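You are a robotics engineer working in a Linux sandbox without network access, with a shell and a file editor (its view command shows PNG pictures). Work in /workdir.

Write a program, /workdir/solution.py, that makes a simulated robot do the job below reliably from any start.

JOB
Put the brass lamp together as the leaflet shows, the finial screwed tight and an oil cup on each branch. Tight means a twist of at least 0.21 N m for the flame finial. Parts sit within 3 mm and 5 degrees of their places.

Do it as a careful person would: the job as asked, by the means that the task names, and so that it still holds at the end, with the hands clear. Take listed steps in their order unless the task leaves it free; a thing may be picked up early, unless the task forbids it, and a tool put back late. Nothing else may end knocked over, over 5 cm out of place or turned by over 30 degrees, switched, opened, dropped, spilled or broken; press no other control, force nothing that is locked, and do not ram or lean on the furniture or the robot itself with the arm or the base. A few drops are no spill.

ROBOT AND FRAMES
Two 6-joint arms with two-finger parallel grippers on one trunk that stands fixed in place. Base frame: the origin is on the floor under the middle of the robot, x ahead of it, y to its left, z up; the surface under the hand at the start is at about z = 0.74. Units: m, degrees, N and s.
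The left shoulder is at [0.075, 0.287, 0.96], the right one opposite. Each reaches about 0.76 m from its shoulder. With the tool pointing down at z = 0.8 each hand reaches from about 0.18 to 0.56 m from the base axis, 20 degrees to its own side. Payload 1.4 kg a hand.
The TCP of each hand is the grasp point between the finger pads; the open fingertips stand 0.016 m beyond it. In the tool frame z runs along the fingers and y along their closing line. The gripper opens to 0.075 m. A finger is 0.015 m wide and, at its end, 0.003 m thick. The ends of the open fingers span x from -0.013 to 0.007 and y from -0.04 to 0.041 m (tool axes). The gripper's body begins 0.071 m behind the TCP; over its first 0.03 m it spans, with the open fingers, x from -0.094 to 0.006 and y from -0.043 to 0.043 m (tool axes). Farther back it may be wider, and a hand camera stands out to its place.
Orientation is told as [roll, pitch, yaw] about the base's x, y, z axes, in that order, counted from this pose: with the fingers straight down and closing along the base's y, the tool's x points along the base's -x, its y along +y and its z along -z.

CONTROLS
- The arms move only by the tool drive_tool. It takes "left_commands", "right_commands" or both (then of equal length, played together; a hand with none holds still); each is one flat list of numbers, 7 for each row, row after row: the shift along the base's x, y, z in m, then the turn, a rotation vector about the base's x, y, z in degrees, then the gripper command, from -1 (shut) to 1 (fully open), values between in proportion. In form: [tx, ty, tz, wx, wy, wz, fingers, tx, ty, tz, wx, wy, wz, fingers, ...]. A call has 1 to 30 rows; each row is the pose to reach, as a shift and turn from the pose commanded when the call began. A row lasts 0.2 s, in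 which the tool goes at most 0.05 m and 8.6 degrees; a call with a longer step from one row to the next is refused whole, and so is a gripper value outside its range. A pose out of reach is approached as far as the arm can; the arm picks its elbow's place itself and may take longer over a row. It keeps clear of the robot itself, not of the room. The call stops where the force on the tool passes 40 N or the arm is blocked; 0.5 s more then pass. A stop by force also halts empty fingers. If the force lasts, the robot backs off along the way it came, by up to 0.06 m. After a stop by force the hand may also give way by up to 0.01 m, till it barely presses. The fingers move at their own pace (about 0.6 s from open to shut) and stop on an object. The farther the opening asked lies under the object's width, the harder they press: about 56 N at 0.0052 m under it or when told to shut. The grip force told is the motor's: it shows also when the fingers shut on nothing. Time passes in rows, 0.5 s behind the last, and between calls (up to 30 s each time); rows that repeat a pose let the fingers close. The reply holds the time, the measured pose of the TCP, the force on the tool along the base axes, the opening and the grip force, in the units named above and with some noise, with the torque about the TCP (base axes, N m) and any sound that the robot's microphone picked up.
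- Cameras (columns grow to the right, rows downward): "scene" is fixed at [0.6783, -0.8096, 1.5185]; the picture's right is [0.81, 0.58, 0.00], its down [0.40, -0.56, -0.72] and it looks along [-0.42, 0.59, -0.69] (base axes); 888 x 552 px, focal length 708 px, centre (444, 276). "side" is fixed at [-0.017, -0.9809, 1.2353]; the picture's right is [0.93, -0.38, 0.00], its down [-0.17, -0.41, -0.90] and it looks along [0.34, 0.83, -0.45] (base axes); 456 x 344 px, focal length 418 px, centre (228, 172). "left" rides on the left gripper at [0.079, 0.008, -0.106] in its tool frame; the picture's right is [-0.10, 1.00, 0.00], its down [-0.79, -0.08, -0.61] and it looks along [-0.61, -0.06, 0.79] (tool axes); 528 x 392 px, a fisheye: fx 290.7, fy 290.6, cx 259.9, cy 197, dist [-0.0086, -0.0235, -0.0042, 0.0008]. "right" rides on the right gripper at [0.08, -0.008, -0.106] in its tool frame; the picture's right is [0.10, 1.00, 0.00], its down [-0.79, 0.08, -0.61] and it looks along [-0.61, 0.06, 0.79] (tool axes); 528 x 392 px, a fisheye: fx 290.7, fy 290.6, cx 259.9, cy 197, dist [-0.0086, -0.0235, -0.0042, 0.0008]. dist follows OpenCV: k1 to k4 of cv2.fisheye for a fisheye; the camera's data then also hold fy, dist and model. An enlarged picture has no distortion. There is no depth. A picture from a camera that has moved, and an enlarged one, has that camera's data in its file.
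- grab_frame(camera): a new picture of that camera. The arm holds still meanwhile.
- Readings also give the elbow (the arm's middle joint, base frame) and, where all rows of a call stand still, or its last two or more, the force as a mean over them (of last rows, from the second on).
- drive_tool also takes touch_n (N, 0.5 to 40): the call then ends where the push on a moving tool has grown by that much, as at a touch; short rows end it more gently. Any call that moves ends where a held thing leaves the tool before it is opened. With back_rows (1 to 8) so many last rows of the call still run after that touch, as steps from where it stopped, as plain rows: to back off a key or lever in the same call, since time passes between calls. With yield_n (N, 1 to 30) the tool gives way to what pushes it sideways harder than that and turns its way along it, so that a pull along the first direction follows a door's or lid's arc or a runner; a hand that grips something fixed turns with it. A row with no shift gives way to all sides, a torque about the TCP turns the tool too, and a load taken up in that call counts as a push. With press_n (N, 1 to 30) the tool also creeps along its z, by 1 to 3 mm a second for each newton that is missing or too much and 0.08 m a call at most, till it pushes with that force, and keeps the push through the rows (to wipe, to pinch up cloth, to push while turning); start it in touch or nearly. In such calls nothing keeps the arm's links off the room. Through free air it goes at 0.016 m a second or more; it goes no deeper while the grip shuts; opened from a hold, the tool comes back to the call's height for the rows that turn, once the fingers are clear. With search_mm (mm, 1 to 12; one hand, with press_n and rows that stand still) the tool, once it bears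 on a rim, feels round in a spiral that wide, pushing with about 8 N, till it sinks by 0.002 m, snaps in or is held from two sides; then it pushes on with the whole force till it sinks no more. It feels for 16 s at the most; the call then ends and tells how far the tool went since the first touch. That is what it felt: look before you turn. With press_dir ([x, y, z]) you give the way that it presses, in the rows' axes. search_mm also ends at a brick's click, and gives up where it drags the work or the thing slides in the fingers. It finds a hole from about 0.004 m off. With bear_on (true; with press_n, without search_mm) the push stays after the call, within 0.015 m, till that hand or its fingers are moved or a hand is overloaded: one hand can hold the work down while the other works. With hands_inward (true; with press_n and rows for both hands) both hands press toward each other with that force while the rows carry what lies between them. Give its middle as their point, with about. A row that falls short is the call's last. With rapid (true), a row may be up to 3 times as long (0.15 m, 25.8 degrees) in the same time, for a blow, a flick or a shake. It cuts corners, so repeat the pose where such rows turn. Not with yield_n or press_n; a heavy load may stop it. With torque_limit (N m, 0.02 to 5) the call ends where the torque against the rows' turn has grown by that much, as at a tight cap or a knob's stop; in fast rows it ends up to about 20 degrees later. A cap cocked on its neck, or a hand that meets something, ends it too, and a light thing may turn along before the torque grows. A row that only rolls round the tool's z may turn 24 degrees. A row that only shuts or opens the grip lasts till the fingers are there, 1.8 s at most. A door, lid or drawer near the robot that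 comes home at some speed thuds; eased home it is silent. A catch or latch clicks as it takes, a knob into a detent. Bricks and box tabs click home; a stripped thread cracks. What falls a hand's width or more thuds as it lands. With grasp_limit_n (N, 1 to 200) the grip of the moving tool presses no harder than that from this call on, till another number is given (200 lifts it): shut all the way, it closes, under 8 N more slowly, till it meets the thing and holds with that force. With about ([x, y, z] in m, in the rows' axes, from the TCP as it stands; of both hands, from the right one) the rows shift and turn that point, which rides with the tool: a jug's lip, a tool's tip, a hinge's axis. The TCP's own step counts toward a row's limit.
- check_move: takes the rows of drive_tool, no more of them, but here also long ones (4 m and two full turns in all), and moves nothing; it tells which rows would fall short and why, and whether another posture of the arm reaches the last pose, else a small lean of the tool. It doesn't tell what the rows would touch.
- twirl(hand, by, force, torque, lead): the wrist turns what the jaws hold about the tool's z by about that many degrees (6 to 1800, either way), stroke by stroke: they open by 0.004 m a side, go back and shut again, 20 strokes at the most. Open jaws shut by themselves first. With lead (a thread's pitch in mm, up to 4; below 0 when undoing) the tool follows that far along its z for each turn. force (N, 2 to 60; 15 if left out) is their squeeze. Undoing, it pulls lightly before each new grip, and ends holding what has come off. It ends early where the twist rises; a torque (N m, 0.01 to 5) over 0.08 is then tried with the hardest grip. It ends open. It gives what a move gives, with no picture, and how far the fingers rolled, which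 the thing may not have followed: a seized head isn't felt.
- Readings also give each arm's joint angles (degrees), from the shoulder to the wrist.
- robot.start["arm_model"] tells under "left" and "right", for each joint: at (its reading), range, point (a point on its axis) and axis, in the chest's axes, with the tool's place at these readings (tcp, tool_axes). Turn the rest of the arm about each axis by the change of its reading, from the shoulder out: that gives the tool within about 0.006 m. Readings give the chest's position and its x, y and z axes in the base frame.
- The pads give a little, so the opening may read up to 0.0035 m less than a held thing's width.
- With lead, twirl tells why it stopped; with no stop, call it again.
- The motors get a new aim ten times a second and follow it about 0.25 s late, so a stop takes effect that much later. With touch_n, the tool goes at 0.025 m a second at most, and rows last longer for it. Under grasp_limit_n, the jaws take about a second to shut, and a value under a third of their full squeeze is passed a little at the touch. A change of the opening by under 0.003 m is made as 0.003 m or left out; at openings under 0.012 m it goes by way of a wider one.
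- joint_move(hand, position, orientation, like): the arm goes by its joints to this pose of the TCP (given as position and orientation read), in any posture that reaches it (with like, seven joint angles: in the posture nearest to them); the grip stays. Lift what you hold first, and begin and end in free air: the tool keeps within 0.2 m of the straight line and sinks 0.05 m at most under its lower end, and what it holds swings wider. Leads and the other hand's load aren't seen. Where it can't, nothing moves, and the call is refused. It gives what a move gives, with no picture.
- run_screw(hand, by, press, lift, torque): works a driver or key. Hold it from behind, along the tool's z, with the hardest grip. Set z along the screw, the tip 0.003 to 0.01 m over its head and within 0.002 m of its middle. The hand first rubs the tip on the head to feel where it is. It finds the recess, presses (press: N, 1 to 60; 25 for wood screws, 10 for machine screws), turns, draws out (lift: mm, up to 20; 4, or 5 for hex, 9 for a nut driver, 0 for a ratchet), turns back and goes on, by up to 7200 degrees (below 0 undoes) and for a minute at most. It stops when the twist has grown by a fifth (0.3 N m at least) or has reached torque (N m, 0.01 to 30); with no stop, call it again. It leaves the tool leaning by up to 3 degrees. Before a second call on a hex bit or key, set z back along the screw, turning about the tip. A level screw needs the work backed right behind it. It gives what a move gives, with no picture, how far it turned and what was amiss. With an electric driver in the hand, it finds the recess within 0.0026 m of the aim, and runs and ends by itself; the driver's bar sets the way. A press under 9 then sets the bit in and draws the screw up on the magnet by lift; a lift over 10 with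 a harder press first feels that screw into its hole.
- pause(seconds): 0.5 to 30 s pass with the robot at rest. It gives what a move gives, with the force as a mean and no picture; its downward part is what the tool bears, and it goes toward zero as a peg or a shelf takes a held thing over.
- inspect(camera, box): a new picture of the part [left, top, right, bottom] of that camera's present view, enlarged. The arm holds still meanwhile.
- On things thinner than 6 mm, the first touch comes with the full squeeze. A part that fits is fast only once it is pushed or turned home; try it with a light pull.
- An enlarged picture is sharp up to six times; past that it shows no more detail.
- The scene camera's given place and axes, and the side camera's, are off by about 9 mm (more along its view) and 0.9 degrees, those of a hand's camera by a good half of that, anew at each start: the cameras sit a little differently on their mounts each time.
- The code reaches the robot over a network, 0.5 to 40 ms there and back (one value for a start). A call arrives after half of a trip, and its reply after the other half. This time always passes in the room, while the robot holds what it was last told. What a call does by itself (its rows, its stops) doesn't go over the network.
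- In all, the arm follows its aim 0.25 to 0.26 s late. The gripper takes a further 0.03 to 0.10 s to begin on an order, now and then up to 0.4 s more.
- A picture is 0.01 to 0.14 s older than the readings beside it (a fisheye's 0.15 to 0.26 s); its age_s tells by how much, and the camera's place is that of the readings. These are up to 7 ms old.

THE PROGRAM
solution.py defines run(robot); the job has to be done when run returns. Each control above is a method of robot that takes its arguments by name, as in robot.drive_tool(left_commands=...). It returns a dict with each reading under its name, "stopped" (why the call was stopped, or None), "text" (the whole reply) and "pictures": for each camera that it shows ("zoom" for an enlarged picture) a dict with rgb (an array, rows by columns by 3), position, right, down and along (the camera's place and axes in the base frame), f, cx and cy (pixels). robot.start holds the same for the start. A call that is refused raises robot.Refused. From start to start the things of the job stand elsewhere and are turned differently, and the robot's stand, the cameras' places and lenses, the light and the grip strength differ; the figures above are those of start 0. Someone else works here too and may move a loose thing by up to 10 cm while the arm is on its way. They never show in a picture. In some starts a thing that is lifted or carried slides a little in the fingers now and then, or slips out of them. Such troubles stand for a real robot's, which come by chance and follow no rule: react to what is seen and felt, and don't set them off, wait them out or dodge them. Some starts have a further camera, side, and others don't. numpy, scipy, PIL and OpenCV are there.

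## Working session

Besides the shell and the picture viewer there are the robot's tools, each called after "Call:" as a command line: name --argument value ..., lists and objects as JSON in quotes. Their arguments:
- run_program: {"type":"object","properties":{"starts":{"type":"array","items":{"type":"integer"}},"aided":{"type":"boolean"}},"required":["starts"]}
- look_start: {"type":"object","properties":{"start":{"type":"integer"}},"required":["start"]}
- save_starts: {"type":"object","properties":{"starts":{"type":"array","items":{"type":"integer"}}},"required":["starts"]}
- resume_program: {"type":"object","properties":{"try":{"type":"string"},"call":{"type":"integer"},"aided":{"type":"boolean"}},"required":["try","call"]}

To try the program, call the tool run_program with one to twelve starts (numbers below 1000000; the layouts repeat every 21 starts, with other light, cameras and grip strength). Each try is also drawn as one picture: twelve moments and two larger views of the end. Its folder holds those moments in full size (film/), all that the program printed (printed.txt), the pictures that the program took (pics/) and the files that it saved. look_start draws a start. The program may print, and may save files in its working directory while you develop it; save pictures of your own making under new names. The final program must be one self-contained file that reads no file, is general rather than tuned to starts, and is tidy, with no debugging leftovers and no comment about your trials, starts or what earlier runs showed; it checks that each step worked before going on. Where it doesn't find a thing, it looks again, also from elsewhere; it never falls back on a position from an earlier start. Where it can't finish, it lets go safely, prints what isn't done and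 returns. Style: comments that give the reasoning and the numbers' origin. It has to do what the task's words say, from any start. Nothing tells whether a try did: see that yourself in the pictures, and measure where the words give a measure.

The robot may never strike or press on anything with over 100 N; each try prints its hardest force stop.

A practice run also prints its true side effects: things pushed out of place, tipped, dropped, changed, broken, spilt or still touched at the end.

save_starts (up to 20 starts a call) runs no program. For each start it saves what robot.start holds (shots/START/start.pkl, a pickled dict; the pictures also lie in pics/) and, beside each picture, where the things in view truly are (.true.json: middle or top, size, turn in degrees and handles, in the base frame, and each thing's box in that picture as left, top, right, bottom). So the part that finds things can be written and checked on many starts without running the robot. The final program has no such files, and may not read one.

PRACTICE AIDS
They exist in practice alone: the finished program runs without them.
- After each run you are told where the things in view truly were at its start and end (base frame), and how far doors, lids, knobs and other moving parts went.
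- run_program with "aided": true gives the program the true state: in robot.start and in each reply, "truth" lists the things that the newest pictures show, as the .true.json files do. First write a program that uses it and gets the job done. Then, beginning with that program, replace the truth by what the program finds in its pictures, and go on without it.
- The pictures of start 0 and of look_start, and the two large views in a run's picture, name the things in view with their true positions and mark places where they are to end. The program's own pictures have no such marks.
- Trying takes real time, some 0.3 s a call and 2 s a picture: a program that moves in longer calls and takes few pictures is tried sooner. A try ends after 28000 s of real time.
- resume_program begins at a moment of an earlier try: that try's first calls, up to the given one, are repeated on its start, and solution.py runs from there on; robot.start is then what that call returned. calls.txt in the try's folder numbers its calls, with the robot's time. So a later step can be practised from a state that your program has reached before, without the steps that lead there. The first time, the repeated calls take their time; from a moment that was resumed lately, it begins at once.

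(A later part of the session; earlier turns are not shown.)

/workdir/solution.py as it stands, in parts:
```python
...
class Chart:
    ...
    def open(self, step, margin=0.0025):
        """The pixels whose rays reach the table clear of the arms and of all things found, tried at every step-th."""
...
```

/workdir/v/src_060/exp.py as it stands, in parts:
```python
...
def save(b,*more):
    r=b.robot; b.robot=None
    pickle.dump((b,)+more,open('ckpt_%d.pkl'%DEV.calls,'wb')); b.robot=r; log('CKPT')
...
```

Call:
run_program --starts '[205,206,207,208,209,210,211,212,213,214,215,216]'

```text
start 205: the program ran to its end; ended at 1435 s after 1443 calls; force stops 0; side effects: none; picture: runs/062_start205/film.png
truly, at the start (base frame, m): lamp foot middle [0.45, -0.11, 0.849], turned -90.0 degrees; drip dish middle [0.578, 0.047, 0.75], turned -93.0 degrees; stout lamp stem middle [0.593, -0.14, 0.76], turned -1.0 degrees; branch ring middle [0.353, 0.089, 0.749], turned -61.0 degrees; slim lamp stem middle [0.664, -0.098, 0.765], turned 171.0 degrees; star oil bowl middle [0.617, 0.224, 0.753], turned 120.0 degrees; lamp bead middle [0.518, 0.186, 0.747], turned 109.0 degrees; lamp branch middle [0.638, -0.332, 0.748], turned 86.0 degrees; small oil cup middle [0.407, -0.226, 0.754], turned -2.0 degrees; lamp branch middle [0.457, -0.575, 0.748], turned -159.0 degrees; small oil cup middle [0.332, -0.402, 0.754], turned -65.0 degrees; lamp branch middle [0.385, -0.294, 0.748], turned -23.0 degrees; small oil cup middle [0.325, -0.067, 0.754], turned 158.0 degrees; lamp branch middle [0.505, -0.481, 0.748], turned 155.0 degrees; small oil cup middle [0.432, -0.47, 0.754], turned -13.0 degrees; flame finial middle [0.393, 0.211, 0.749],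 turned 80.0 degrees
truly, at the end (base frame, m): lamp foot middle [0.45, -0.11, 0.849], turned -90.0 degrees; drip dish middle [0.451, -0.11, 0.79], turned -126.0 degrees; stout lamp stem middle [0.45, -0.109, 0.82], turned 5.0 degrees; branch ring middle [0.45, -0.109, 0.849], turned 9.0 degrees; slim lamp stem middle [0.45, -0.109, 0.883], turned 158.0 degrees; star oil bowl middle [0.451, -0.11, 0.921], turned 110.0 degrees; lamp bead middle [0.451, -0.11, 0.941], turned 48.0 degrees; lamp branch middle [0.501, -0.101, 0.864], turned 9.0 degrees; small oil cup middle [0.462, -0.189, 0.89], turned -1.0 degrees; lamp branch middle [0.442, -0.059, 0.864], turned 99.0 degrees; small oil cup middle [0.53, -0.096, 0.89], turned -118.0 degrees; lamp branch middle [0.399, -0.117, 0.864], turned -171.0 degrees; small oil cup middle [0.438, -0.03, 0.89], turned 158.0 degrees; lamp branch middle [0.457, -0.16, 0.864], turned -81.0 degrees; small oil cup middle [0.37, -0.122, 0.89], turned -10.0 degrees; flame finial middle [0.45, -0.11, 0.978], turned 37.0 degrees
The lamp is together, and its finial is tight at 0.36 N m.

start 206: the program ran to its end; ended at 1550 s after 1520 calls; force stops 0; side effects: none; picture: runs/062_start206/film.png
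truly, at the start (base frame, m): lamp foot middle [0.526, 0.009, 0.849], turned -93.0 degrees; drip dish middle [0.555, 0.166, 0.75], turned -4.0 degrees; stout lamp stem middle [0.416, 0.269, 0.76], turned -99.0 degrees; branch ring middle [0.378, 0.022, 0.749], turned 14.0 degrees; slim lamp stem middle [0.511, 0.34, 0.765], turned -178.0 degrees; star oil bowl middle [0.353, 0.428, 0.753], turned 164.0 degrees; lamp bead middle [0.355, 0.262, 0.747], turned 98.0 degrees; lamp branch middle [0.403, -0.141, 0.748], turned 87.0 degrees; small oil cup middle [0.662, -0.139, 0.754], turned -78.0 degrees; lamp branch middle [0.48, -0.151, 0.753], turned -85.0 degrees; small oil cup middle [0.43, -0.409, 0.754], turned 83.0 degrees; lamp branch middle [0.688, -0.004, 0.748], turned 72.0 degrees; small oil cup middle [0.566, -0.362, 0.754], turned -103.0 degrees; lamp branch middle [0.464, -0.284, 0.748], turned -1.0 degrees; small oil cup middle [0.37, -0.269, 0.754], turned -91.0 degrees; flame finial middle [0.448, 0.156, 0.749], turned 36.0 degrees
truly, at the end (base frame, m): lamp foot middle [0.526, 0.009, 0.849], turned -93.0 degrees; drip dish middle [0.527, 0.009, 0.79], turned 22.0 degrees; stout lamp stem middle [0.527, 0.008, 0.82], turned 156.0 degrees; branch ring middle [0.526, 0.008, 0.849], turned 28.0 degrees; slim lamp stem middle [0.526, 0.008, 0.883], turned 43.0 degrees; star oil bowl middle [0.527, 0.009, 0.921], turned 177.0 degrees; lamp bead middle [0.526, 0.008, 0.941], turned 137.0 degrees; lamp branch middle [0.502, 0.054, 0.864], turned 118.0 degrees; small oil cup middle [0.598, 0.046, 0.89], turned -177.0 degrees; lamp branch middle [0.55, -0.037, 0.864], turned -62.0 degrees; small oil cup middle [0.565, -0.063, 0.89], turned 148.0 degrees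; lamp branch middle [0.571, 0.032, 0.864], turned 28.0 degrees; small oil cup middle [0.455, -0.03, 0.89], turned -53.0 degrees; lamp branch middle [0.481, -0.016, 0.864], turned -152.0 degrees; small oil cup middle [0.489, 0.08, 0.89], turned -98.0 degrees; flame finial middle [0.526, 0.009, 0.978], turned 60.0 degrees
The lamp is together, and its finial is tight at 0.41 N m.

start 207: the program ran to its end; ended at 1895 s after 1800 calls; force stops 0; side effects: none; picture: runs/062_start207/film.png
truly, at the start (base frame, m): lamp foot middle [0.497, 0.046, 0.849], turned -88.0 degrees; drip dish middle [0.652, 0.236, 0.75], turned -28.0 degrees; stout lamp stem middle [0.641, 0.063, 0.76], turned -92.0 degrees; branch ring middle [0.473, 0.384, 0.749], turned 93.0 degrees; slim lamp stem middle [0.416, 0.224, 0.765], turned -68.0 degrees; star oil bowl middle [0.661, 0.449, 0.753], turned 120.0 degrees; lamp bead middle [0.495, 0.191, 0.747], turned 81.0 degrees; lamp branch middle [0.577, -0.101, 0.753], turned 8.0 degrees; small oil cup middle [0.441, -0.192, 0.754], turned 97.0 degrees; lamp branch middle [0.595, -0.316, 0.748], turned 57.0 degrees; small oil cup middle [0.419, -0.315, 0.754], turned 35.0 degrees; lamp branch middle [0.743, -0.144, 0.753], turned -31.0 degrees; small oil cup middle [0.362, -0.185, 0.754], turned -99.0 degrees; lamp branch middle [0.729, -0.046, 0.748], turned 98.0 degrees; small oil cup middle [0.409, -0.084, 0.754], turned 42.0 degrees; flame finial middle [0.37, 0.023, 0.749], turned 46.0 degrees
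truly, at the end (base frame, m): lamp foot middle [0.494, 0.046, 0.849], turned -92.0 degrees; drip dish middle [0.494, 0.046, 0.79], turned -41.0 degrees; stout lamp stem middle [0.494, 0.046, 0.82], turned -133.0 degrees; branch ring middle [0.494, 0.046, 0.849], turned 132.0 degrees; slim lamp stem middle [0.494, 0.046, 0.883], turned 7.0 degrees; star oil bowl middle [0.494, 0.046, 0.921], turned 84.0 degrees; lamp bead middle [0.494, 0.047, 0.941], turned 22.0 degrees; lamp branch middle [0.456, 0.012, 0.864], turned -138.0 degrees; small oil cup middle [0.434, -0.008, 0.89], turned 80.0 degrees; lamp branch middle [0.533, 0.08, 0.864], turned 42.0 degrees; small oil cup middle [0.548, -0.015, 0.89], turned 136.0 degrees; lamp branch middle [0.46, 0.085, 0.864], turned 132.0 degrees; small oil cup middle [0.441, 0.107, 0.89], turned -84.0 degrees; lamp branch middle [0.529, 0.008, 0.864], turned -48.0 degrees; small oil cup middle [0.555, 0.099, 0.89], turned -44.0 degrees; flame finial middle [0.494, 0.046, 0.978], turned 45.0 degrees
The lamp is together, and its finial is tight at 0.43 N m.

start 208: the program ran to its end; ended at 1471 s after 1409 calls; force stops 0; side effects: none; picture: runs/062_start208/film.png
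truly, at the start (base frame, m): lamp foot middle [0.45, -0.29, 0.849], turned -95.0 degrees; drip dish middle [0.519, -0.127, 0.75], turned -86.0 degrees; stout lamp stem middle [0.349, -0.064, 0.76], turned -19.0 degrees; branch ring middle [0.334, 0.045, 0.749], turned -92.0 degrees; slim lamp stem middle [0.467, 0.131, 0.765], turned 178.0 degrees; star oil bowl middle [0.586, 0.018, 0.753], turned 41.0 degrees; lamp bead middle [0.44, 0.042, 0.747], turned -69.0 degrees; lamp branch middle [0.325, -0.456, 0.748], turned -89.0 degrees; small oil cup middle [0.616, -0.318, 0.754], turned -154.0 degrees; lamp branch middle [0.291, -0.665, 0.748], turned -80.0 degrees; small oil cup middle [0.406, -0.425, 0.754], turned -51.0 degrees; lamp branch middle [0.444, -0.64, 0.748], turned -60.0 degrees; small oil cup middle [0.4, -0.538, 0.754], turned -164.0 degrees; lamp branch middle [0.31, -0.299, 0.753], turned 100.0 degrees; small oil cup middle [0.567, -0.711, 0.754], turned -144.0 degrees; flame finial middle [0.611, -0.192, 0.749], turned 47.0 degrees
truly, at the end (base frame, m): lamp foot middle [0.45, -0.29, 0.849], turned -96.0 degrees; drip dish middle [0.45, -0.29, 0.79], turned -40.0 degrees; stout lamp stem middle [0.451, -0.29, 0.82], turned -82.0 degrees; branch ring middle [0.451, -0.29, 0.849], turned 94.0 degrees; slim lamp stem middle [0.451, -0.29, 0.883], turned -39.0 degrees; star oil bowl middle [0.45, -0.29, 0.921], turned 1.0 degrees; lamp bead middle [0.45, -0.29, 0.941], turned -114.0 degrees; lamp branch middle [0.448, -0.239, 0.864], turned 94.0 degrees; small oil cup middle [0.457, -0.371, 0.89], turned -150.0 degrees; lamp branch middle [0.502, -0.287, 0.864], turned 4.0 degrees; small oil cup middle [0.446, -0.21, 0.89], turned -123.0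 degrees; lamp branch middle [0.399, -0.293, 0.864], turned -176.0 degrees; small oil cup middle [0.37, -0.295, 0.89], turned -179.0 degrees; lamp branch middle [0.454, -0.341, 0.864], turned -86.0 degrees; small oil cup middle [0.532, -0.284, 0.89], turned -166.0 degrees; flame finial middle [0.45, -0.29, 0.978], turned -152.0 degrees
Mishap in fitting a finial: the left arm was stopped: stopped in row 6 (left hand): the held thing left the tool; the commanded pose is now the measured one.
The lamp is together, and its finial is tight at 0.43 N m.

start 209: the program ran to its end; ended at 1553 s after 1528 calls; force stops 0; side effects: none; picture: runs/062_start209/film.png
truly, at the start (base frame, m): lamp foot middle [0.478, -0.052, 0.849], turned -74.0 degrees; drip dish middle [0.556, 0.159, 0.75], turned -55.0 degrees; stout lamp stem middle [0.403, 0.077, 0.76], turned 85.0 degrees; branch ring middle [0.415, 0.196, 0.749], turned -74.0 degrees; slim lamp stem middle [0.424, 0.416, 0.765], turned 66.0 degrees; star oil bowl middle [0.602, 0.38, 0.753], turned 178.0 degrees; lamp bead middle [0.534, 0.282, 0.747], turned -164.0 degrees; lamp branch middle [0.386, -0.387, 0.748], turned -131.0 degrees; small oil cup middle [0.667, -0.051, 0.754], turned -138.0 degrees; lamp branch middle [0.734, -0.206, 0.748], turned 163.0 degrees; small oil cup middle [0.693, -0.398, 0.754], turned 24.0 degrees; lamp branch middle [0.535, -0.293, 0.768], turned -11.0 degrees; small oil cup middle [0.404, -0.287, 0.754], turned 33.0 degrees; lamp branch middle [0.41, -0.532, 0.748], turned 43.0 degrees; small oil cup middle [0.525, -0.449, 0.754], turned -29.0 degrees; flame finial middle [0.424, -0.204, 0.749], turned 12.0 degrees
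truly, at the end (base frame, m): lamp foot middle [0.478, -0.052, 0.849], turned -74.0 degrees; drip dish middle [0.477, -0.052, 0.79], turned -25.0 degrees; stout lamp stem middle [0.478, -0.052, 0.82], turned -47.0 degrees; branch ring middle [0.479, -0.052, 0.849], turned -151.0 degrees; slim lamp stem middle [0.478, -0.052, 0.883], turned -23.0 degrees; star oil bowl middle [0.478, -0.053, 0.921], turned 161.0 degrees; lamp bead middle [0.477, -0.052, 0.941], turned -166.0 degrees; lamp branch middle [0.454, -0.007, 0.864], turned 119.0 degrees; small oil cup middle [0.44, 0.018, 0.89], turned -137.0 degrees; lamp branch middle [0.434, -0.077, 0.864], turned -151.0 degrees; small oil cup middle [0.55, -0.013, 0.89], turned 33.0 degrees; lamp branch middle [0.504, -0.097, 0.864], turned -61.0 degrees; small oil cup middle [0.519, -0.123, 0.89], turned 49.0 degrees; lamp branch middle [0.524, -0.028, 0.864], turned 29.0 degrees; small oil cup middle [0.408, -0.091, 0.89], turned 36.0 degrees; flame finial middle [0.478, -0.052, 0.978], turned 113.0 degrees
Mishap in fitting a stout: the right arm was stopped: stopped in row 8 (right hand): the held thing left the tool; the commanded pose is now the measured one.
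Mishap in fitting a branch: the right arm was stopped: stopped in row 5 (right hand): the held thing left the tool; the commanded pose is now the measured one.
The lamp is together, and its finial is tight at 0.38 N m.

start 210: the program ran to its end; ended at 1430 s after 1420 calls; force stops 0; side effects: none; picture: runs/062_start210/film.png
truly, at the start (base frame, m): lamp foot middle [0.293, -0.113, 0.849], turned 173.0 degrees; drip dish middle [0.48, 0.073, 0.75], turned -162.0 degrees; stout lamp stem middle [0.252, 0.227, 0.76], turned -108.0 degrees; branch ring middle [0.364, 0.075, 0.749], turned 166.0 degrees; slim lamp stem middle [0.486, -0.074, 0.765], turned 49.0 degrees; star oil bowl middle [0.413, 0.248, 0.753], turned -13.0 degrees; lamp bead middle [0.301, 0.322, 0.747], turned 110.0 degrees; lamp branch middle [0.587, -0.21, 0.748], turned -106.0 degrees; small oil cup middle [0.49, -0.145, 0.754], turned -30.0 degrees; lamp branch middle [0.486, -0.243, 0.748], turned -54.0 degrees; small oil cup middle [0.239, -0.256, 0.754], turned 56.0 degrees; lamp branch middle [0.335, -0.224, 0.753], turned 179.0 degrees; small oil cup middle [0.29, -0.555, 0.754], turned 54.0 degrees; lamp branch middle [0.547, -0.363, 0.748], turned -45.0 degrees; small oil cup middle [0.239, -0.427, 0.754], turned -44.0 degrees; flame finial middle [0.514, 0.255, 0.749], turned 170.0 degrees
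truly, at the end (base frame, m): lamp foot middle [0.294, -0.113, 0.849], turned 173.0 degrees; drip dish middle [0.294, -0.113, 0.79], turned 137.0 degrees; stout lamp stem middle [0.294, -0.114, 0.82], turned -71.0 degrees; branch ring middle [0.294, -0.113, 0.849], turned -58.0 degrees; slim lamp stem middle [0.294, -0.113, 0.883], turned -120.0 degrees; star oil bowl middle [0.294, -0.114, 0.921], turned -24.0 degrees; lamp bead middle [0.294, -0.113, 0.941], turned -30.0 degrees; lamp branch middle [0.267, -0.069, 0.864], turned 122.0 degrees; small oil cup middle [0.338, -0.181, 0.89], turned 9.0 degrees; lamp branch middle [0.25, -0.14, 0.864], turned -148.0 degrees; small oil cup middle [0.225, -0.155, 0.89], turned -9.0 degrees; lamp branch middle [0.338, -0.085, 0.864], turned 32.0 degrees; small oil cup middle [0.363, -0.069, 0.89], turned 155.0 degrees; lamp branch middle [0.321, -0.156, 0.864], turned -58.0 degrees; small oil cup middle [0.251, -0.043, 0.89], turned -171.0 degrees; flame finial middle [0.294, -0.113, 0.978], turned -3.0 degrees
Mishap in fitting a branch: the branch is not on its seat.
The lamp is together, and its finial is tight at 0.46 N m.

start 211: the program ran to its end; ended at 1548 s after 1520 calls; force stops 0; side effects: none; picture: runs/062_start211/film.png
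truly, at the start (base frame, m): lamp foot middle [0.501, 0.038, 0.849], turned 75.0 degrees; drip dish middle [0.513, 0.278, 0.75], turned -7.0 degrees; stout lamp stem middle [0.365, 0.032, 0.76], turned 136.0 degrees; branch ring middle [0.361, 0.117, 0.749], turned 176.0 degrees; slim lamp stem middle [0.383, 0.296, 0.765], turned 48.0 degrees; star oil bowl middle [0.59, 0.423, 0.753], turned 38.0 degrees; lamp bead middle [0.444, 0.377, 0.747], turned -165.0 degrees; lamp branch middle [0.393, 0.206, 0.748], turned -4.0 degrees; small oil cup middle [0.708, 0.046, 0.754], turned 167.0 degrees; lamp branch middle [0.419, -0.264, 0.748], turned -1.0 degrees; small oil cup middle [0.648, -0.328, 0.754], turned -159.0 degrees; lamp branch middle [0.513, -0.171, 0.767], turned 10.0 degrees; small oil cup middle [0.382, -0.393, 0.754], turned 1.0 degrees; lamp branch middle [0.432, -0.183, 0.748], turned -159.0 degrees; small oil cup middle [0.376, -0.113, 0.754], turned -179.0 degrees; flame finial middle [0.7, -0.185, 0.749], turned -1.0 degrees
truly, at the end (base frame, m): lamp foot middle [0.497, 0.038, 0.849], turned 69.0 degrees; drip dish middle [0.496, 0.039, 0.79], turned -58.0 degrees; stout lamp stem middle [0.497, 0.039, 0.82], turned 129.0 degrees; branch ring middle [0.497, 0.038, 0.849], turned 40.0 degrees; slim lamp stem middle [0.497, 0.038, 0.883], turned -121.0 degrees; star oil bowl middle [0.497, 0.038, 0.921], turned -4.0 degrees; lamp bead middle [0.496, 0.038, 0.941], turned 161.0 degrees; lamp branch middle [0.531, -0.001, 0.864], turned -50.0 degrees; small oil cup middle [0.551, -0.023, 0.89], turned 142.0 degrees; lamp branch middle [0.464, 0.078, 0.864], turned 130.0 degrees; small oil cup middle [0.437, -0.014, 0.89], turned -97.0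 degrees; lamp branch middle [0.459, 0.005, 0.864], turned -140.0 degrees; small oil cup middle [0.56, 0.09, 0.89], turned 91.0 degrees; lamp branch middle [0.537, 0.071, 0.864], turned 40.0 degrees; small oil cup middle [0.445, 0.1, 0.89], turned 157.0 degrees; flame finial middle [0.497, 0.038, 0.978], turned 64.0 degrees
The lamp is together, and its finial is tight at 0.51 N m.

start 212: the program ran to its end; ended at 1940 s after 1633 calls; force stops 0; side effects: none; picture: runs/062_start212/film.png
truly, at the start (base frame, m): lamp foot middle [0.45, 0.09, 0.849], turned -90.0 degrees; drip dish middle [0.529, 0.25, 0.75], turned 16.0 degrees; stout lamp stem middle [0.422, 0.359, 0.76], turned -62.0 degrees; branch ring middle [0.405, 0.276, 0.749], turned -38.0 degrees; slim lamp stem middle [0.325, 0.237, 0.765], turned -41.0 degrees; star oil bowl middle [0.548, 0.407, 0.753], turned -98.0 degrees; lamp bead middle [0.332, 0.382, 0.747], turned -39.0 degrees; lamp branch middle [0.337, -0.277, 0.748], turned 28.0 degrees; small oil cup middle [0.62, -0.257, 0.754], turned 172.0 degrees; lamp branch middle [0.439, -0.253, 0.748], turned -2.0 degrees; small oil cup middle [0.583, 0.056, 0.754], turned -63.0 degrees; lamp branch middle [0.343, 0.073, 0.748], turned -93.0 degrees; small oil cup middle [0.336, -0.183, 0.754], turned -86.0 degrees; lamp branch middle [0.389, -0.095, 0.748], turned 131.0 degrees; small oil cup middle [0.727, -0.041, 0.754], turned -44.0 degrees; flame finial middle [0.64, 0.14, 0.749], turned 178.0 degrees
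truly, at the end (base frame, m): lamp foot middle [0.45, 0.09, 0.849], turned -90.0 degrees; drip dish middle [0.451, 0.09, 0.79], turned -59.0 degrees; stout lamp stem middle [0.451, 0.09, 0.82], turned 174.0 degrees; branch ring middle [0.451, 0.091, 0.849], turned 91.0 degrees; slim lamp stem middle [0.451, 0.091, 0.883], turned 158.0 degrees; star oil bowl middle [0.45, 0.09, 0.921], turned -129.0 degrees; lamp bead middle [0.45, 0.09, 0.941], turned -9.0 degrees; lamp branch middle [0.502, 0.091, 0.864], turned 1.0 degrees; small oil cup middle [0.453, 0.01, 0.89], turned -107.0 degrees; lamp branch middle [0.45, 0.142, 0.864], turned 91.0 degrees; small oil cup middle [0.37, 0.09, 0.89], turned 10.0 degrees; lamp branch middle [0.399, 0.09, 0.864], turned -179.0 degrees; small oil cup middle [0.45, 0.172, 0.89], turned -98.0 degrees; lamp branch middle [0.452, 0.039, 0.864], turned -89.0 degrees; small oil cup middle [0.532, 0.091, 0.89], turned 18.0 degrees; flame finial middle [0.45, 0.09, 0.978], turned -22.0 degrees
Mishap in fitting a stout: the left arm was stopped: stopped in row 7 (left hand): the held thing left the tool; the commanded pose is now the measured one.
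Mishap in fitting a cup: the right arm was stopped: stopped in row 7 (right hand): the held thing left the tool; the commanded pose is now the measured one.
The lamp is together, and its finial is tight at 0.45 N m.

start 213: the program ran to its end; ended at 1572 s after 1612 calls; force stops 0; side effects: none; picture: runs/062_start213/film.png
truly, at the start (base frame, m): lamp foot middle [0.388, -0.106, 0.849], turned -93.0 degrees; drip dish middle [0.544, 0.038, 0.75], turned 101.0 degrees; stout lamp stem middle [0.269, 0.068, 0.76], turned -4.0 degrees; branch ring middle [0.423, 0.243, 0.749], turned -14.0 degrees; slim lamp stem middle [0.562, 0.239, 0.765], turned -179.0 degrees; star oil bowl middle [0.378, 0.083, 0.753], turned 62.0 degrees; lamp bead middle [0.337, 0.239, 0.747], turned 76.0 degrees; lamp branch middle [0.537, -0.107, 0.748], turned 19.0 degrees; small oil cup middle [0.255, -0.103, 0.754], turned -10.0 degrees; lamp branch middle [0.425, -0.348, 0.767], turned 39.0 degrees; small oil cup middle [0.287, -0.303, 0.754], turned -62.0 degrees; lamp branch middle [0.515, -0.454, 0.748], turned 174.0 degrees; small oil cup middle [0.359, -0.522, 0.754], turned 75.0 degrees; lamp branch middle [0.299, -0.413, 0.748], turned -30.0 degrees; small oil cup middle [0.571, -0.264, 0.754], turned 66.0 degrees; flame finial middle [0.311, -0.229, 0.749], turned -97.0 degrees
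truly, at the end (base frame, m): lamp foot middle [0.387, -0.105, 0.849], turned -95.0 degrees; drip dish middle [0.387, -0.106, 0.79], turned 65.0 degrees; stout lamp stem middle [0.387, -0.105, 0.82], turned 43.0 degrees; branch ring middle [0.386, -0.105, 0.849], turned 166.0 degrees; slim lamp stem middle [0.387, -0.106, 0.883], turned -15.0 degrees; star oil bowl middle [0.387, -0.106, 0.921], turned 29.0 degrees; lamp bead middle [0.386, -0.105, 0.941], turned -122.0 degrees; lamp branch middle [0.337, -0.092, 0.864], turned 166.0 degrees; small oil cup middle [0.466, -0.123, 0.89], turned 158.0 degrees; lamp branch middle [0.374, -0.155, 0.864], turned -104.0 degrees; small oil cup middle [0.406, -0.026, 0.89], turned -93.0 degrees; lamp branch middle [0.398, -0.055, 0.864], turned 76.0 degrees; small oil cup middle [0.308, -0.085, 0.89], turned 80.0 degrees; lamp branch middle [0.436, -0.117, 0.864], turned -14.0 degrees; small oil cup middle [0.368, -0.183, 0.89], turned 109.0 degrees; flame finial middle [0.387, -0.105, 0.978], turned 33.0 degrees
Mishap in fitting a dish: the left arm was stopped: stopped in row 7 (left hand): the held thing left the tool; the commanded pose is now the measured one.
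Mishap in fitting a bead: the bead is not where it was.
The lamp is together, and its finial is tight at 0.39 N m.

start 214: the program ran to its end; ended at 1414 s after 1362 calls; force stops 0; side effects: none; picture: runs/062_start214/film.png
truly, at the start (base frame, m): lamp foot middle [0.485, 0.042, 0.849], turned -89.0 degrees; drip dish middle [0.575, 0.21, 0.75], turned -90.0 degrees; stout lamp stem middle [0.47, 0.204, 0.76], turned -175.0 degrees; branch ring middle [0.66, 0.374, 0.749], turned 115.0 degrees; slim lamp stem middle [0.411, 0.316, 0.765], turned -130.0 degrees; star oil bowl middle [0.492, 0.448, 0.753], turned 81.0 degrees; lamp bead middle [0.414, 0.267, 0.747], turned 5.0 degrees; lamp branch middle [0.417, -0.278, 0.748], turned 111.0 degrees; small oil cup middle [0.404, 0.164, 0.754], turned 85.0 degrees; lamp branch middle [0.63, -0.128, 0.767], turned -126.0 degrees; small oil cup middle [0.45, -0.137, 0.754], turned -101.0 degrees; lamp branch middle [0.39, -0.108, 0.748], turned -125.0 degrees; small oil cup middle [0.542, -0.36, 0.754], turned 14.0 degrees; lamp branch middle [0.724, -0.007, 0.748], turned -59.0 degrees; small oil cup middle [0.455, -0.425, 0.754], turned -8.0 degrees; flame finial middle [0.692, 0.201, 0.749], turned 95.0 degrees
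truly, at the end (base frame, m): lamp foot middle [0.485, 0.042, 0.849], turned -89.0 degrees; drip dish middle [0.486, 0.042, 0.79], turned -46.0 degrees; stout lamp stem middle [0.485, 0.042, 0.82], turned 161.0 degrees; branch ring middle [0.486, 0.042, 0.849], turned 74.0 degrees; slim lamp stem middle [0.485, 0.042, 0.883], turned 123.0 degrees; star oil bowl middle [0.485, 0.042, 0.921], turned -12.0 degrees; lamp bead middle [0.485, 0.042, 0.941], turned 37.0 degrees; lamp branch middle [0.436, 0.056, 0.864], turned 164.0 degrees; small oil cup middle [0.408, 0.064, 0.89], turned 45.0 degrees; lamp branch middle [0.472, -0.007, 0.864], turned -106.0 degrees; small oil cup middle [0.508, 0.121, 0.89], turned -141.0 degrees; lamp branch middle [0.535, 0.029, 0.864], turned -15.0 degrees; small oil cup middle [0.465, -0.036, 0.89], turned 51.0 degrees; lamp branch middle [0.5, 0.092, 0.864], turned 74.0 degrees; small oil cup middle [0.564, 0.021, 0.89], turned -27.0 degrees; flame finial middle [0.485, 0.042, 0.978], turned 121.0 degrees
Mishap in turning the branches into reach: no free way for the right arm.
The lamp is together, and its finial is tight at 0.40 N m.

start 215: the program ran to its end; ended at 1444 s after 1452 calls; force stops 0; side effects: none; picture: runs/062_start215/film.png
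truly, at the start (base frame, m): lamp foot middle [0.528, 0.065, 0.849], turned -97.0 degrees; drip dish middle [0.485, 0.224, 0.75], turned -100.0 degrees; stout lamp stem middle [0.345, 0.487, 0.76], turned 14.0 degrees; branch ring middle [0.317, 0.06, 0.749], turned -8.0 degrees; slim lamp stem middle [0.341, 0.228, 0.765], turned -113.0 degrees; star oil bowl middle [0.437, 0.486, 0.753], turned -176.0 degrees; lamp bead middle [0.624, 0.316, 0.747], turned -127.0 degrees; lamp branch middle [0.588, -0.31, 0.748], turned 19.0 degrees; small oil cup middle [0.463, -0.362, 0.754], turned -148.0 degrees; lamp branch middle [0.47, -0.176, 0.767], turned -10.0 degrees; small oil cup middle [0.399, 0.091, 0.754], turned 98.0 degrees; lamp branch middle [0.635, -0.07, 0.753], turned 11.0 degrees; small oil cup middle [0.348, -0.201, 0.754], turned -109.0 degrees; lamp branch middle [0.345, -0.056, 0.748], turned 129.0 degrees; small oil cup middle [0.41, -0.084, 0.754], turned 33.0 degrees; flame finial middle [0.615, 0.206, 0.749], turned -76.0 degrees
truly, at the end (base frame, m): lamp foot middle [0.528, 0.065, 0.849], turned -97.0 degrees; drip dish middle [0.529, 0.065, 0.79], turned 169.0 degrees; stout lamp stem middle [0.529, 0.065, 0.82], turned -113.0 degrees; branch ring middle [0.529, 0.065, 0.849], turned -60.0 degrees; slim lamp stem middle [0.529, 0.065, 0.883], turned -172.0 degrees; star oil bowl middle [0.529, 0.065, 0.921], turned 86.0 degrees; lamp bead middle [0.528, 0.065, 0.941], turned -158.0 degrees; lamp branch middle [0.503, 0.109, 0.864], turned 120.0 degrees; small oil cup middle [0.571, -0.005, 0.89], turned -1.0 degrees; lamp branch middle [0.555, 0.021, 0.864], turned -60.0 degrees; small oil cup middle [0.488, 0.135, 0.89], turned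 120.0 degrees; lamp branch middle [0.485, 0.038, 0.864], turned -150.0 degrees; small oil cup middle [0.599, 0.105, 0.89], turned -101.0 degrees; lamp branch middle [0.573, 0.091, 0.864], turned 30.0 degrees; small oil cup middle [0.459, 0.023, 0.89], turned 78.0 degrees; flame finial middle [0.528, 0.065, 0.978], turned 142.0 degrees
Mishap in fitting a finial: the right arm was stopped: stopped in row 5 (right hand): the held thing left the tool; the commanded pose is now the measured one.
The lamp is together, and its finial is tight at 0.37 N m.

start 216: the program ran to its end; ended at 1476 s after 1425 calls; force stops 0; side effects: none; picture: runs/062_start216/film.png
truly, at the start (base frame, m): lamp foot middle [0.45, -0.11, 0.849], turned -90.0 degrees; drip dish middle [0.611, 0.067, 0.75], turned -108.0 degrees; stout lamp stem middle [0.459, 0.131, 0.76], turned 8.0 degrees; branch ring middle [0.434, 0.024, 0.749], turned 163.0 degrees; slim lamp stem middle [0.32, -0.113, 0.765], turned 141.0 degrees; star oil bowl middle [0.612, 0.201, 0.753], turned 96.0 degrees; lamp bead middle [0.383, 0.299, 0.747], turned -9.0 degrees; lamp branch middle [0.415, -0.444, 0.753], turned -96.0 degrees; small oil cup middle [0.324, -0.256, 0.754], turned -5.0 degrees; lamp branch middle [0.631, -0.234, 0.748], turned -163.0 degrees; small oil cup middle [0.354, -0.333, 0.754], turned 67.0 degrees; lamp branch middle [0.335, -0.48, 0.748], turned 72.0 degrees; small oil cup middle [0.4, -0.254, 0.754], turned -13.0 degrees; lamp branch middle [0.668, -0.344, 0.748], turned 91.0 degrees; small oil cup middle [0.592, -0.168, 0.754], turned 173.0 degrees; flame finial middle [0.598, -0.049, 0.749], turned -118.0 degrees
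truly, at the end (base frame, m): lamp foot middle [0.45, -0.11, 0.849], turned -90.0 degrees; drip dish middle [0.451, -0.11, 0.79], turned -128.0 degrees; stout lamp stem middle [0.45, -0.11, 0.82], turned -60.0 degrees; branch ring middle [0.449, -0.11, 0.849], turned -159.0 degrees; slim lamp stem middle [0.449, -0.11, 0.883], turned -125.0 degrees; star oil bowl middle [0.45, -0.11, 0.921], turned 70.0 degrees; lamp bead middle [0.449, -0.11, 0.941], turned 5.0 degrees; lamp branch middle [0.468, -0.158, 0.864], turned -69.0 degrees; small oil cup middle [0.422, -0.034, 0.89], turned -43.0 degrees; lamp branch middle [0.401, -0.128, 0.864], turned -159.0 degrees; small oil cup middle [0.525, -0.081, 0.89], turned 144.0 degrees; lamp branch middle [0.432, -0.061, 0.864], turned 111.0 degrees; small oil cup middle [0.479, -0.185, 0.89], turned -49.0 degrees; lamp branch middle [0.497, -0.092, 0.864], turned 21.0 degrees; small oil cup middle [0.374, -0.138, 0.89], turned 168.0 degrees; flame finial middle [0.45, -0.11, 0.978], turned 65.0 degrees
The lamp is together, and its finial is tight at 0.38 N m.
```

```bash
cd /workdir; cmp solution.py runs/062_start216/solution.py && echo "same file as tested"; grep -n -E "^(import|from) " solution.py; grep -n -E "DEV|\blog\(|open\(|pickle|truth|/workdir|TODO|imwrite|np\.load|np\.save" solution.py; echo "-- comments on trials:"; grep -n -i -E "(#|\"\"\").*\b(trial|trials|tries|try |run [0-9]|runs showed|start [0-9]|earlier run|layout)" solution.py | cut -c1-170; echo "-- prints:"; grep -n "print(" solution.py; sed -n 1,32p solution.py; grep -c "left the tool" runs/062_start*/printed.txt | tr '\n' ' '; python3 - <<'E'
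from PIL import Image
import glob
fs=sorted(glob.glob('/workdir/runs/062_start*/film.png')); W=Image.new('RGB',(4*448,3*280))
for k,f in enumerate(fs):
    im=Image.open(f); W.paste(im.crop((960,400,1280,600)).resize((448,280),Image.LANCZOS),(k%4*448,k//4*280))
W.save('/workdir/v/m.png')
E
```

```text
same file as tested
9:import copy
10:from collections import Counter
11:from contextlib import contextmanager, suppress
12:from functools import partial
14:import cv2
15:import numpy as np
16:from scipy.linalg import block_diag
17:from scipy.spatial import ConvexHull, cKDTree
18:from scipy.spatial.transform import Rotation
624:    return np.log((rgb[..., 1] + 5) / (rgb[..., 2] + 5))
2473:    return np.stack([brassiness(rgb), np.log((rgb[..., 0] + 5) / (rgb[..., 1] + 5)), np.log(rgb[..., 1] + 5)])
2496:    def open(self, step, margin=0.0025):
2507:        free, self.back = self.open(4, 0.003), inv(self.view.camera.T)
2579:    signed = (2 * chart.brass - 1).astype(np.float32) * chart.open(6)
2650:    left = chart.brass & chart.open(3)
-- comments on trials:
27:    """A step did not work out. The caller may try it another way."""
2533:    """Try the block or the leaflet at all places beyond an x and at all turns, then ever more finely."""
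-- prints:
3151:            print(f'Mishap in {name}: {trouble}.')
3162:        print(f'Cannot go on: {trouble}.')
3166:        print(f'Not done: {", ".join(left)}.')
3168:        print(f'The lamp is together, and its finial is tight at {bench.twist:.2f} N m.')
"""Put the brass lamp together with two soft arms, going by cameras and touch.

The arms' readings are off by millimetres and degrees, while the parts fit with half a millimetre of play. So
each part has a drawn shape that is fitted to the edges in the pictures, and one filter keeps the poses of the
parts, the cameras and the hands. Before a part is lowered, it and its seat are measured in the same pictures.
After each step the cameras check the result; after a mishap the hands are freed, what is lost is looked for,
and the step is planned anew.
"""
import copy
from collections import Counter
from contextlib import contextmanager, suppress
from functools import partial

import cv2
import numpy as np
from scipy.linalg import block_diag
from scipy.spatial import ConvexHull, cKDTree
from scipy.spatial.transform import Rotation

TABLE = 0.74                        # height of the table top, from the task
UP = np.array([0.0, 0.0, 1.0])
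DOWN = np.diag([-1.0, 1.0, -1.0])   # the tool's axes at orientation [0, 0, 0]
SIDES = ('left', 'right')


class Trouble(Exception):
    """A step did not work out. The caller may try it another way."""


class Missing(Trouble):
    """A part was looked for from every side and not found."""

runs/062_start205/printed.txt:0 runs/062_start206/printed.txt:0 runs/062_start207/printed.txt:0 runs/062_start208/printed.txt:1 runs/062_start209/printed.txt:2 runs/062_start210/printed.txt:0 runs/062_start211/printed.txt:0 runs/062_start212/printed.txt:2 runs/062_start213/printed.txt:1 runs/062_start214/printed.txt:0 runs/062_start215/printed.txt:1 runs/062_start216/printed.txt:0 
```

View /workdir/v/m.png

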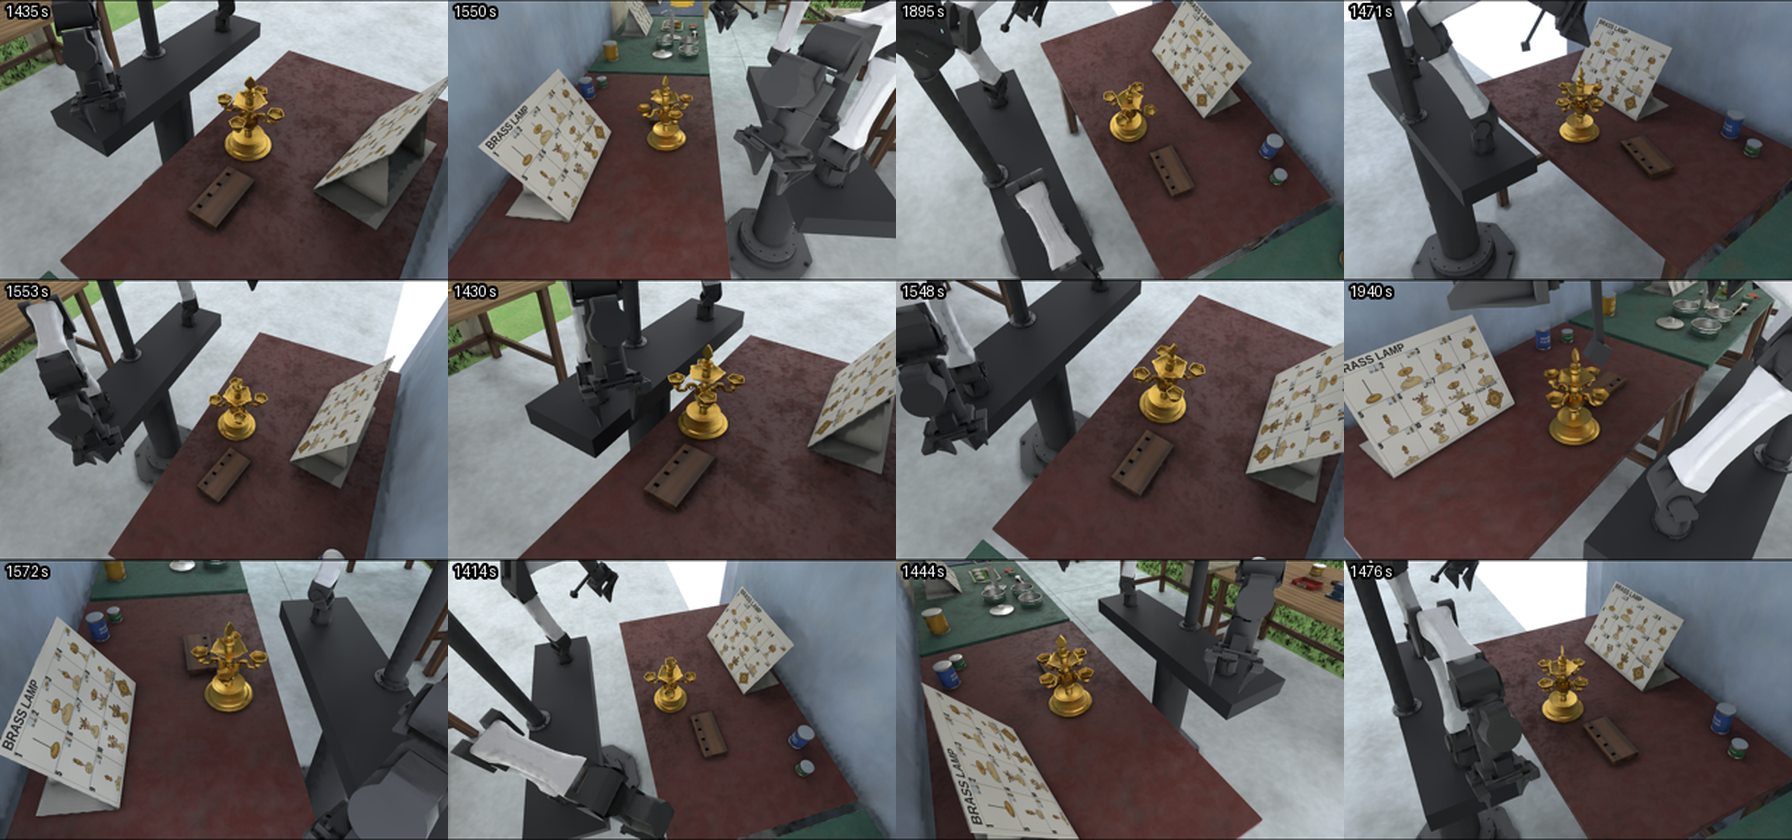

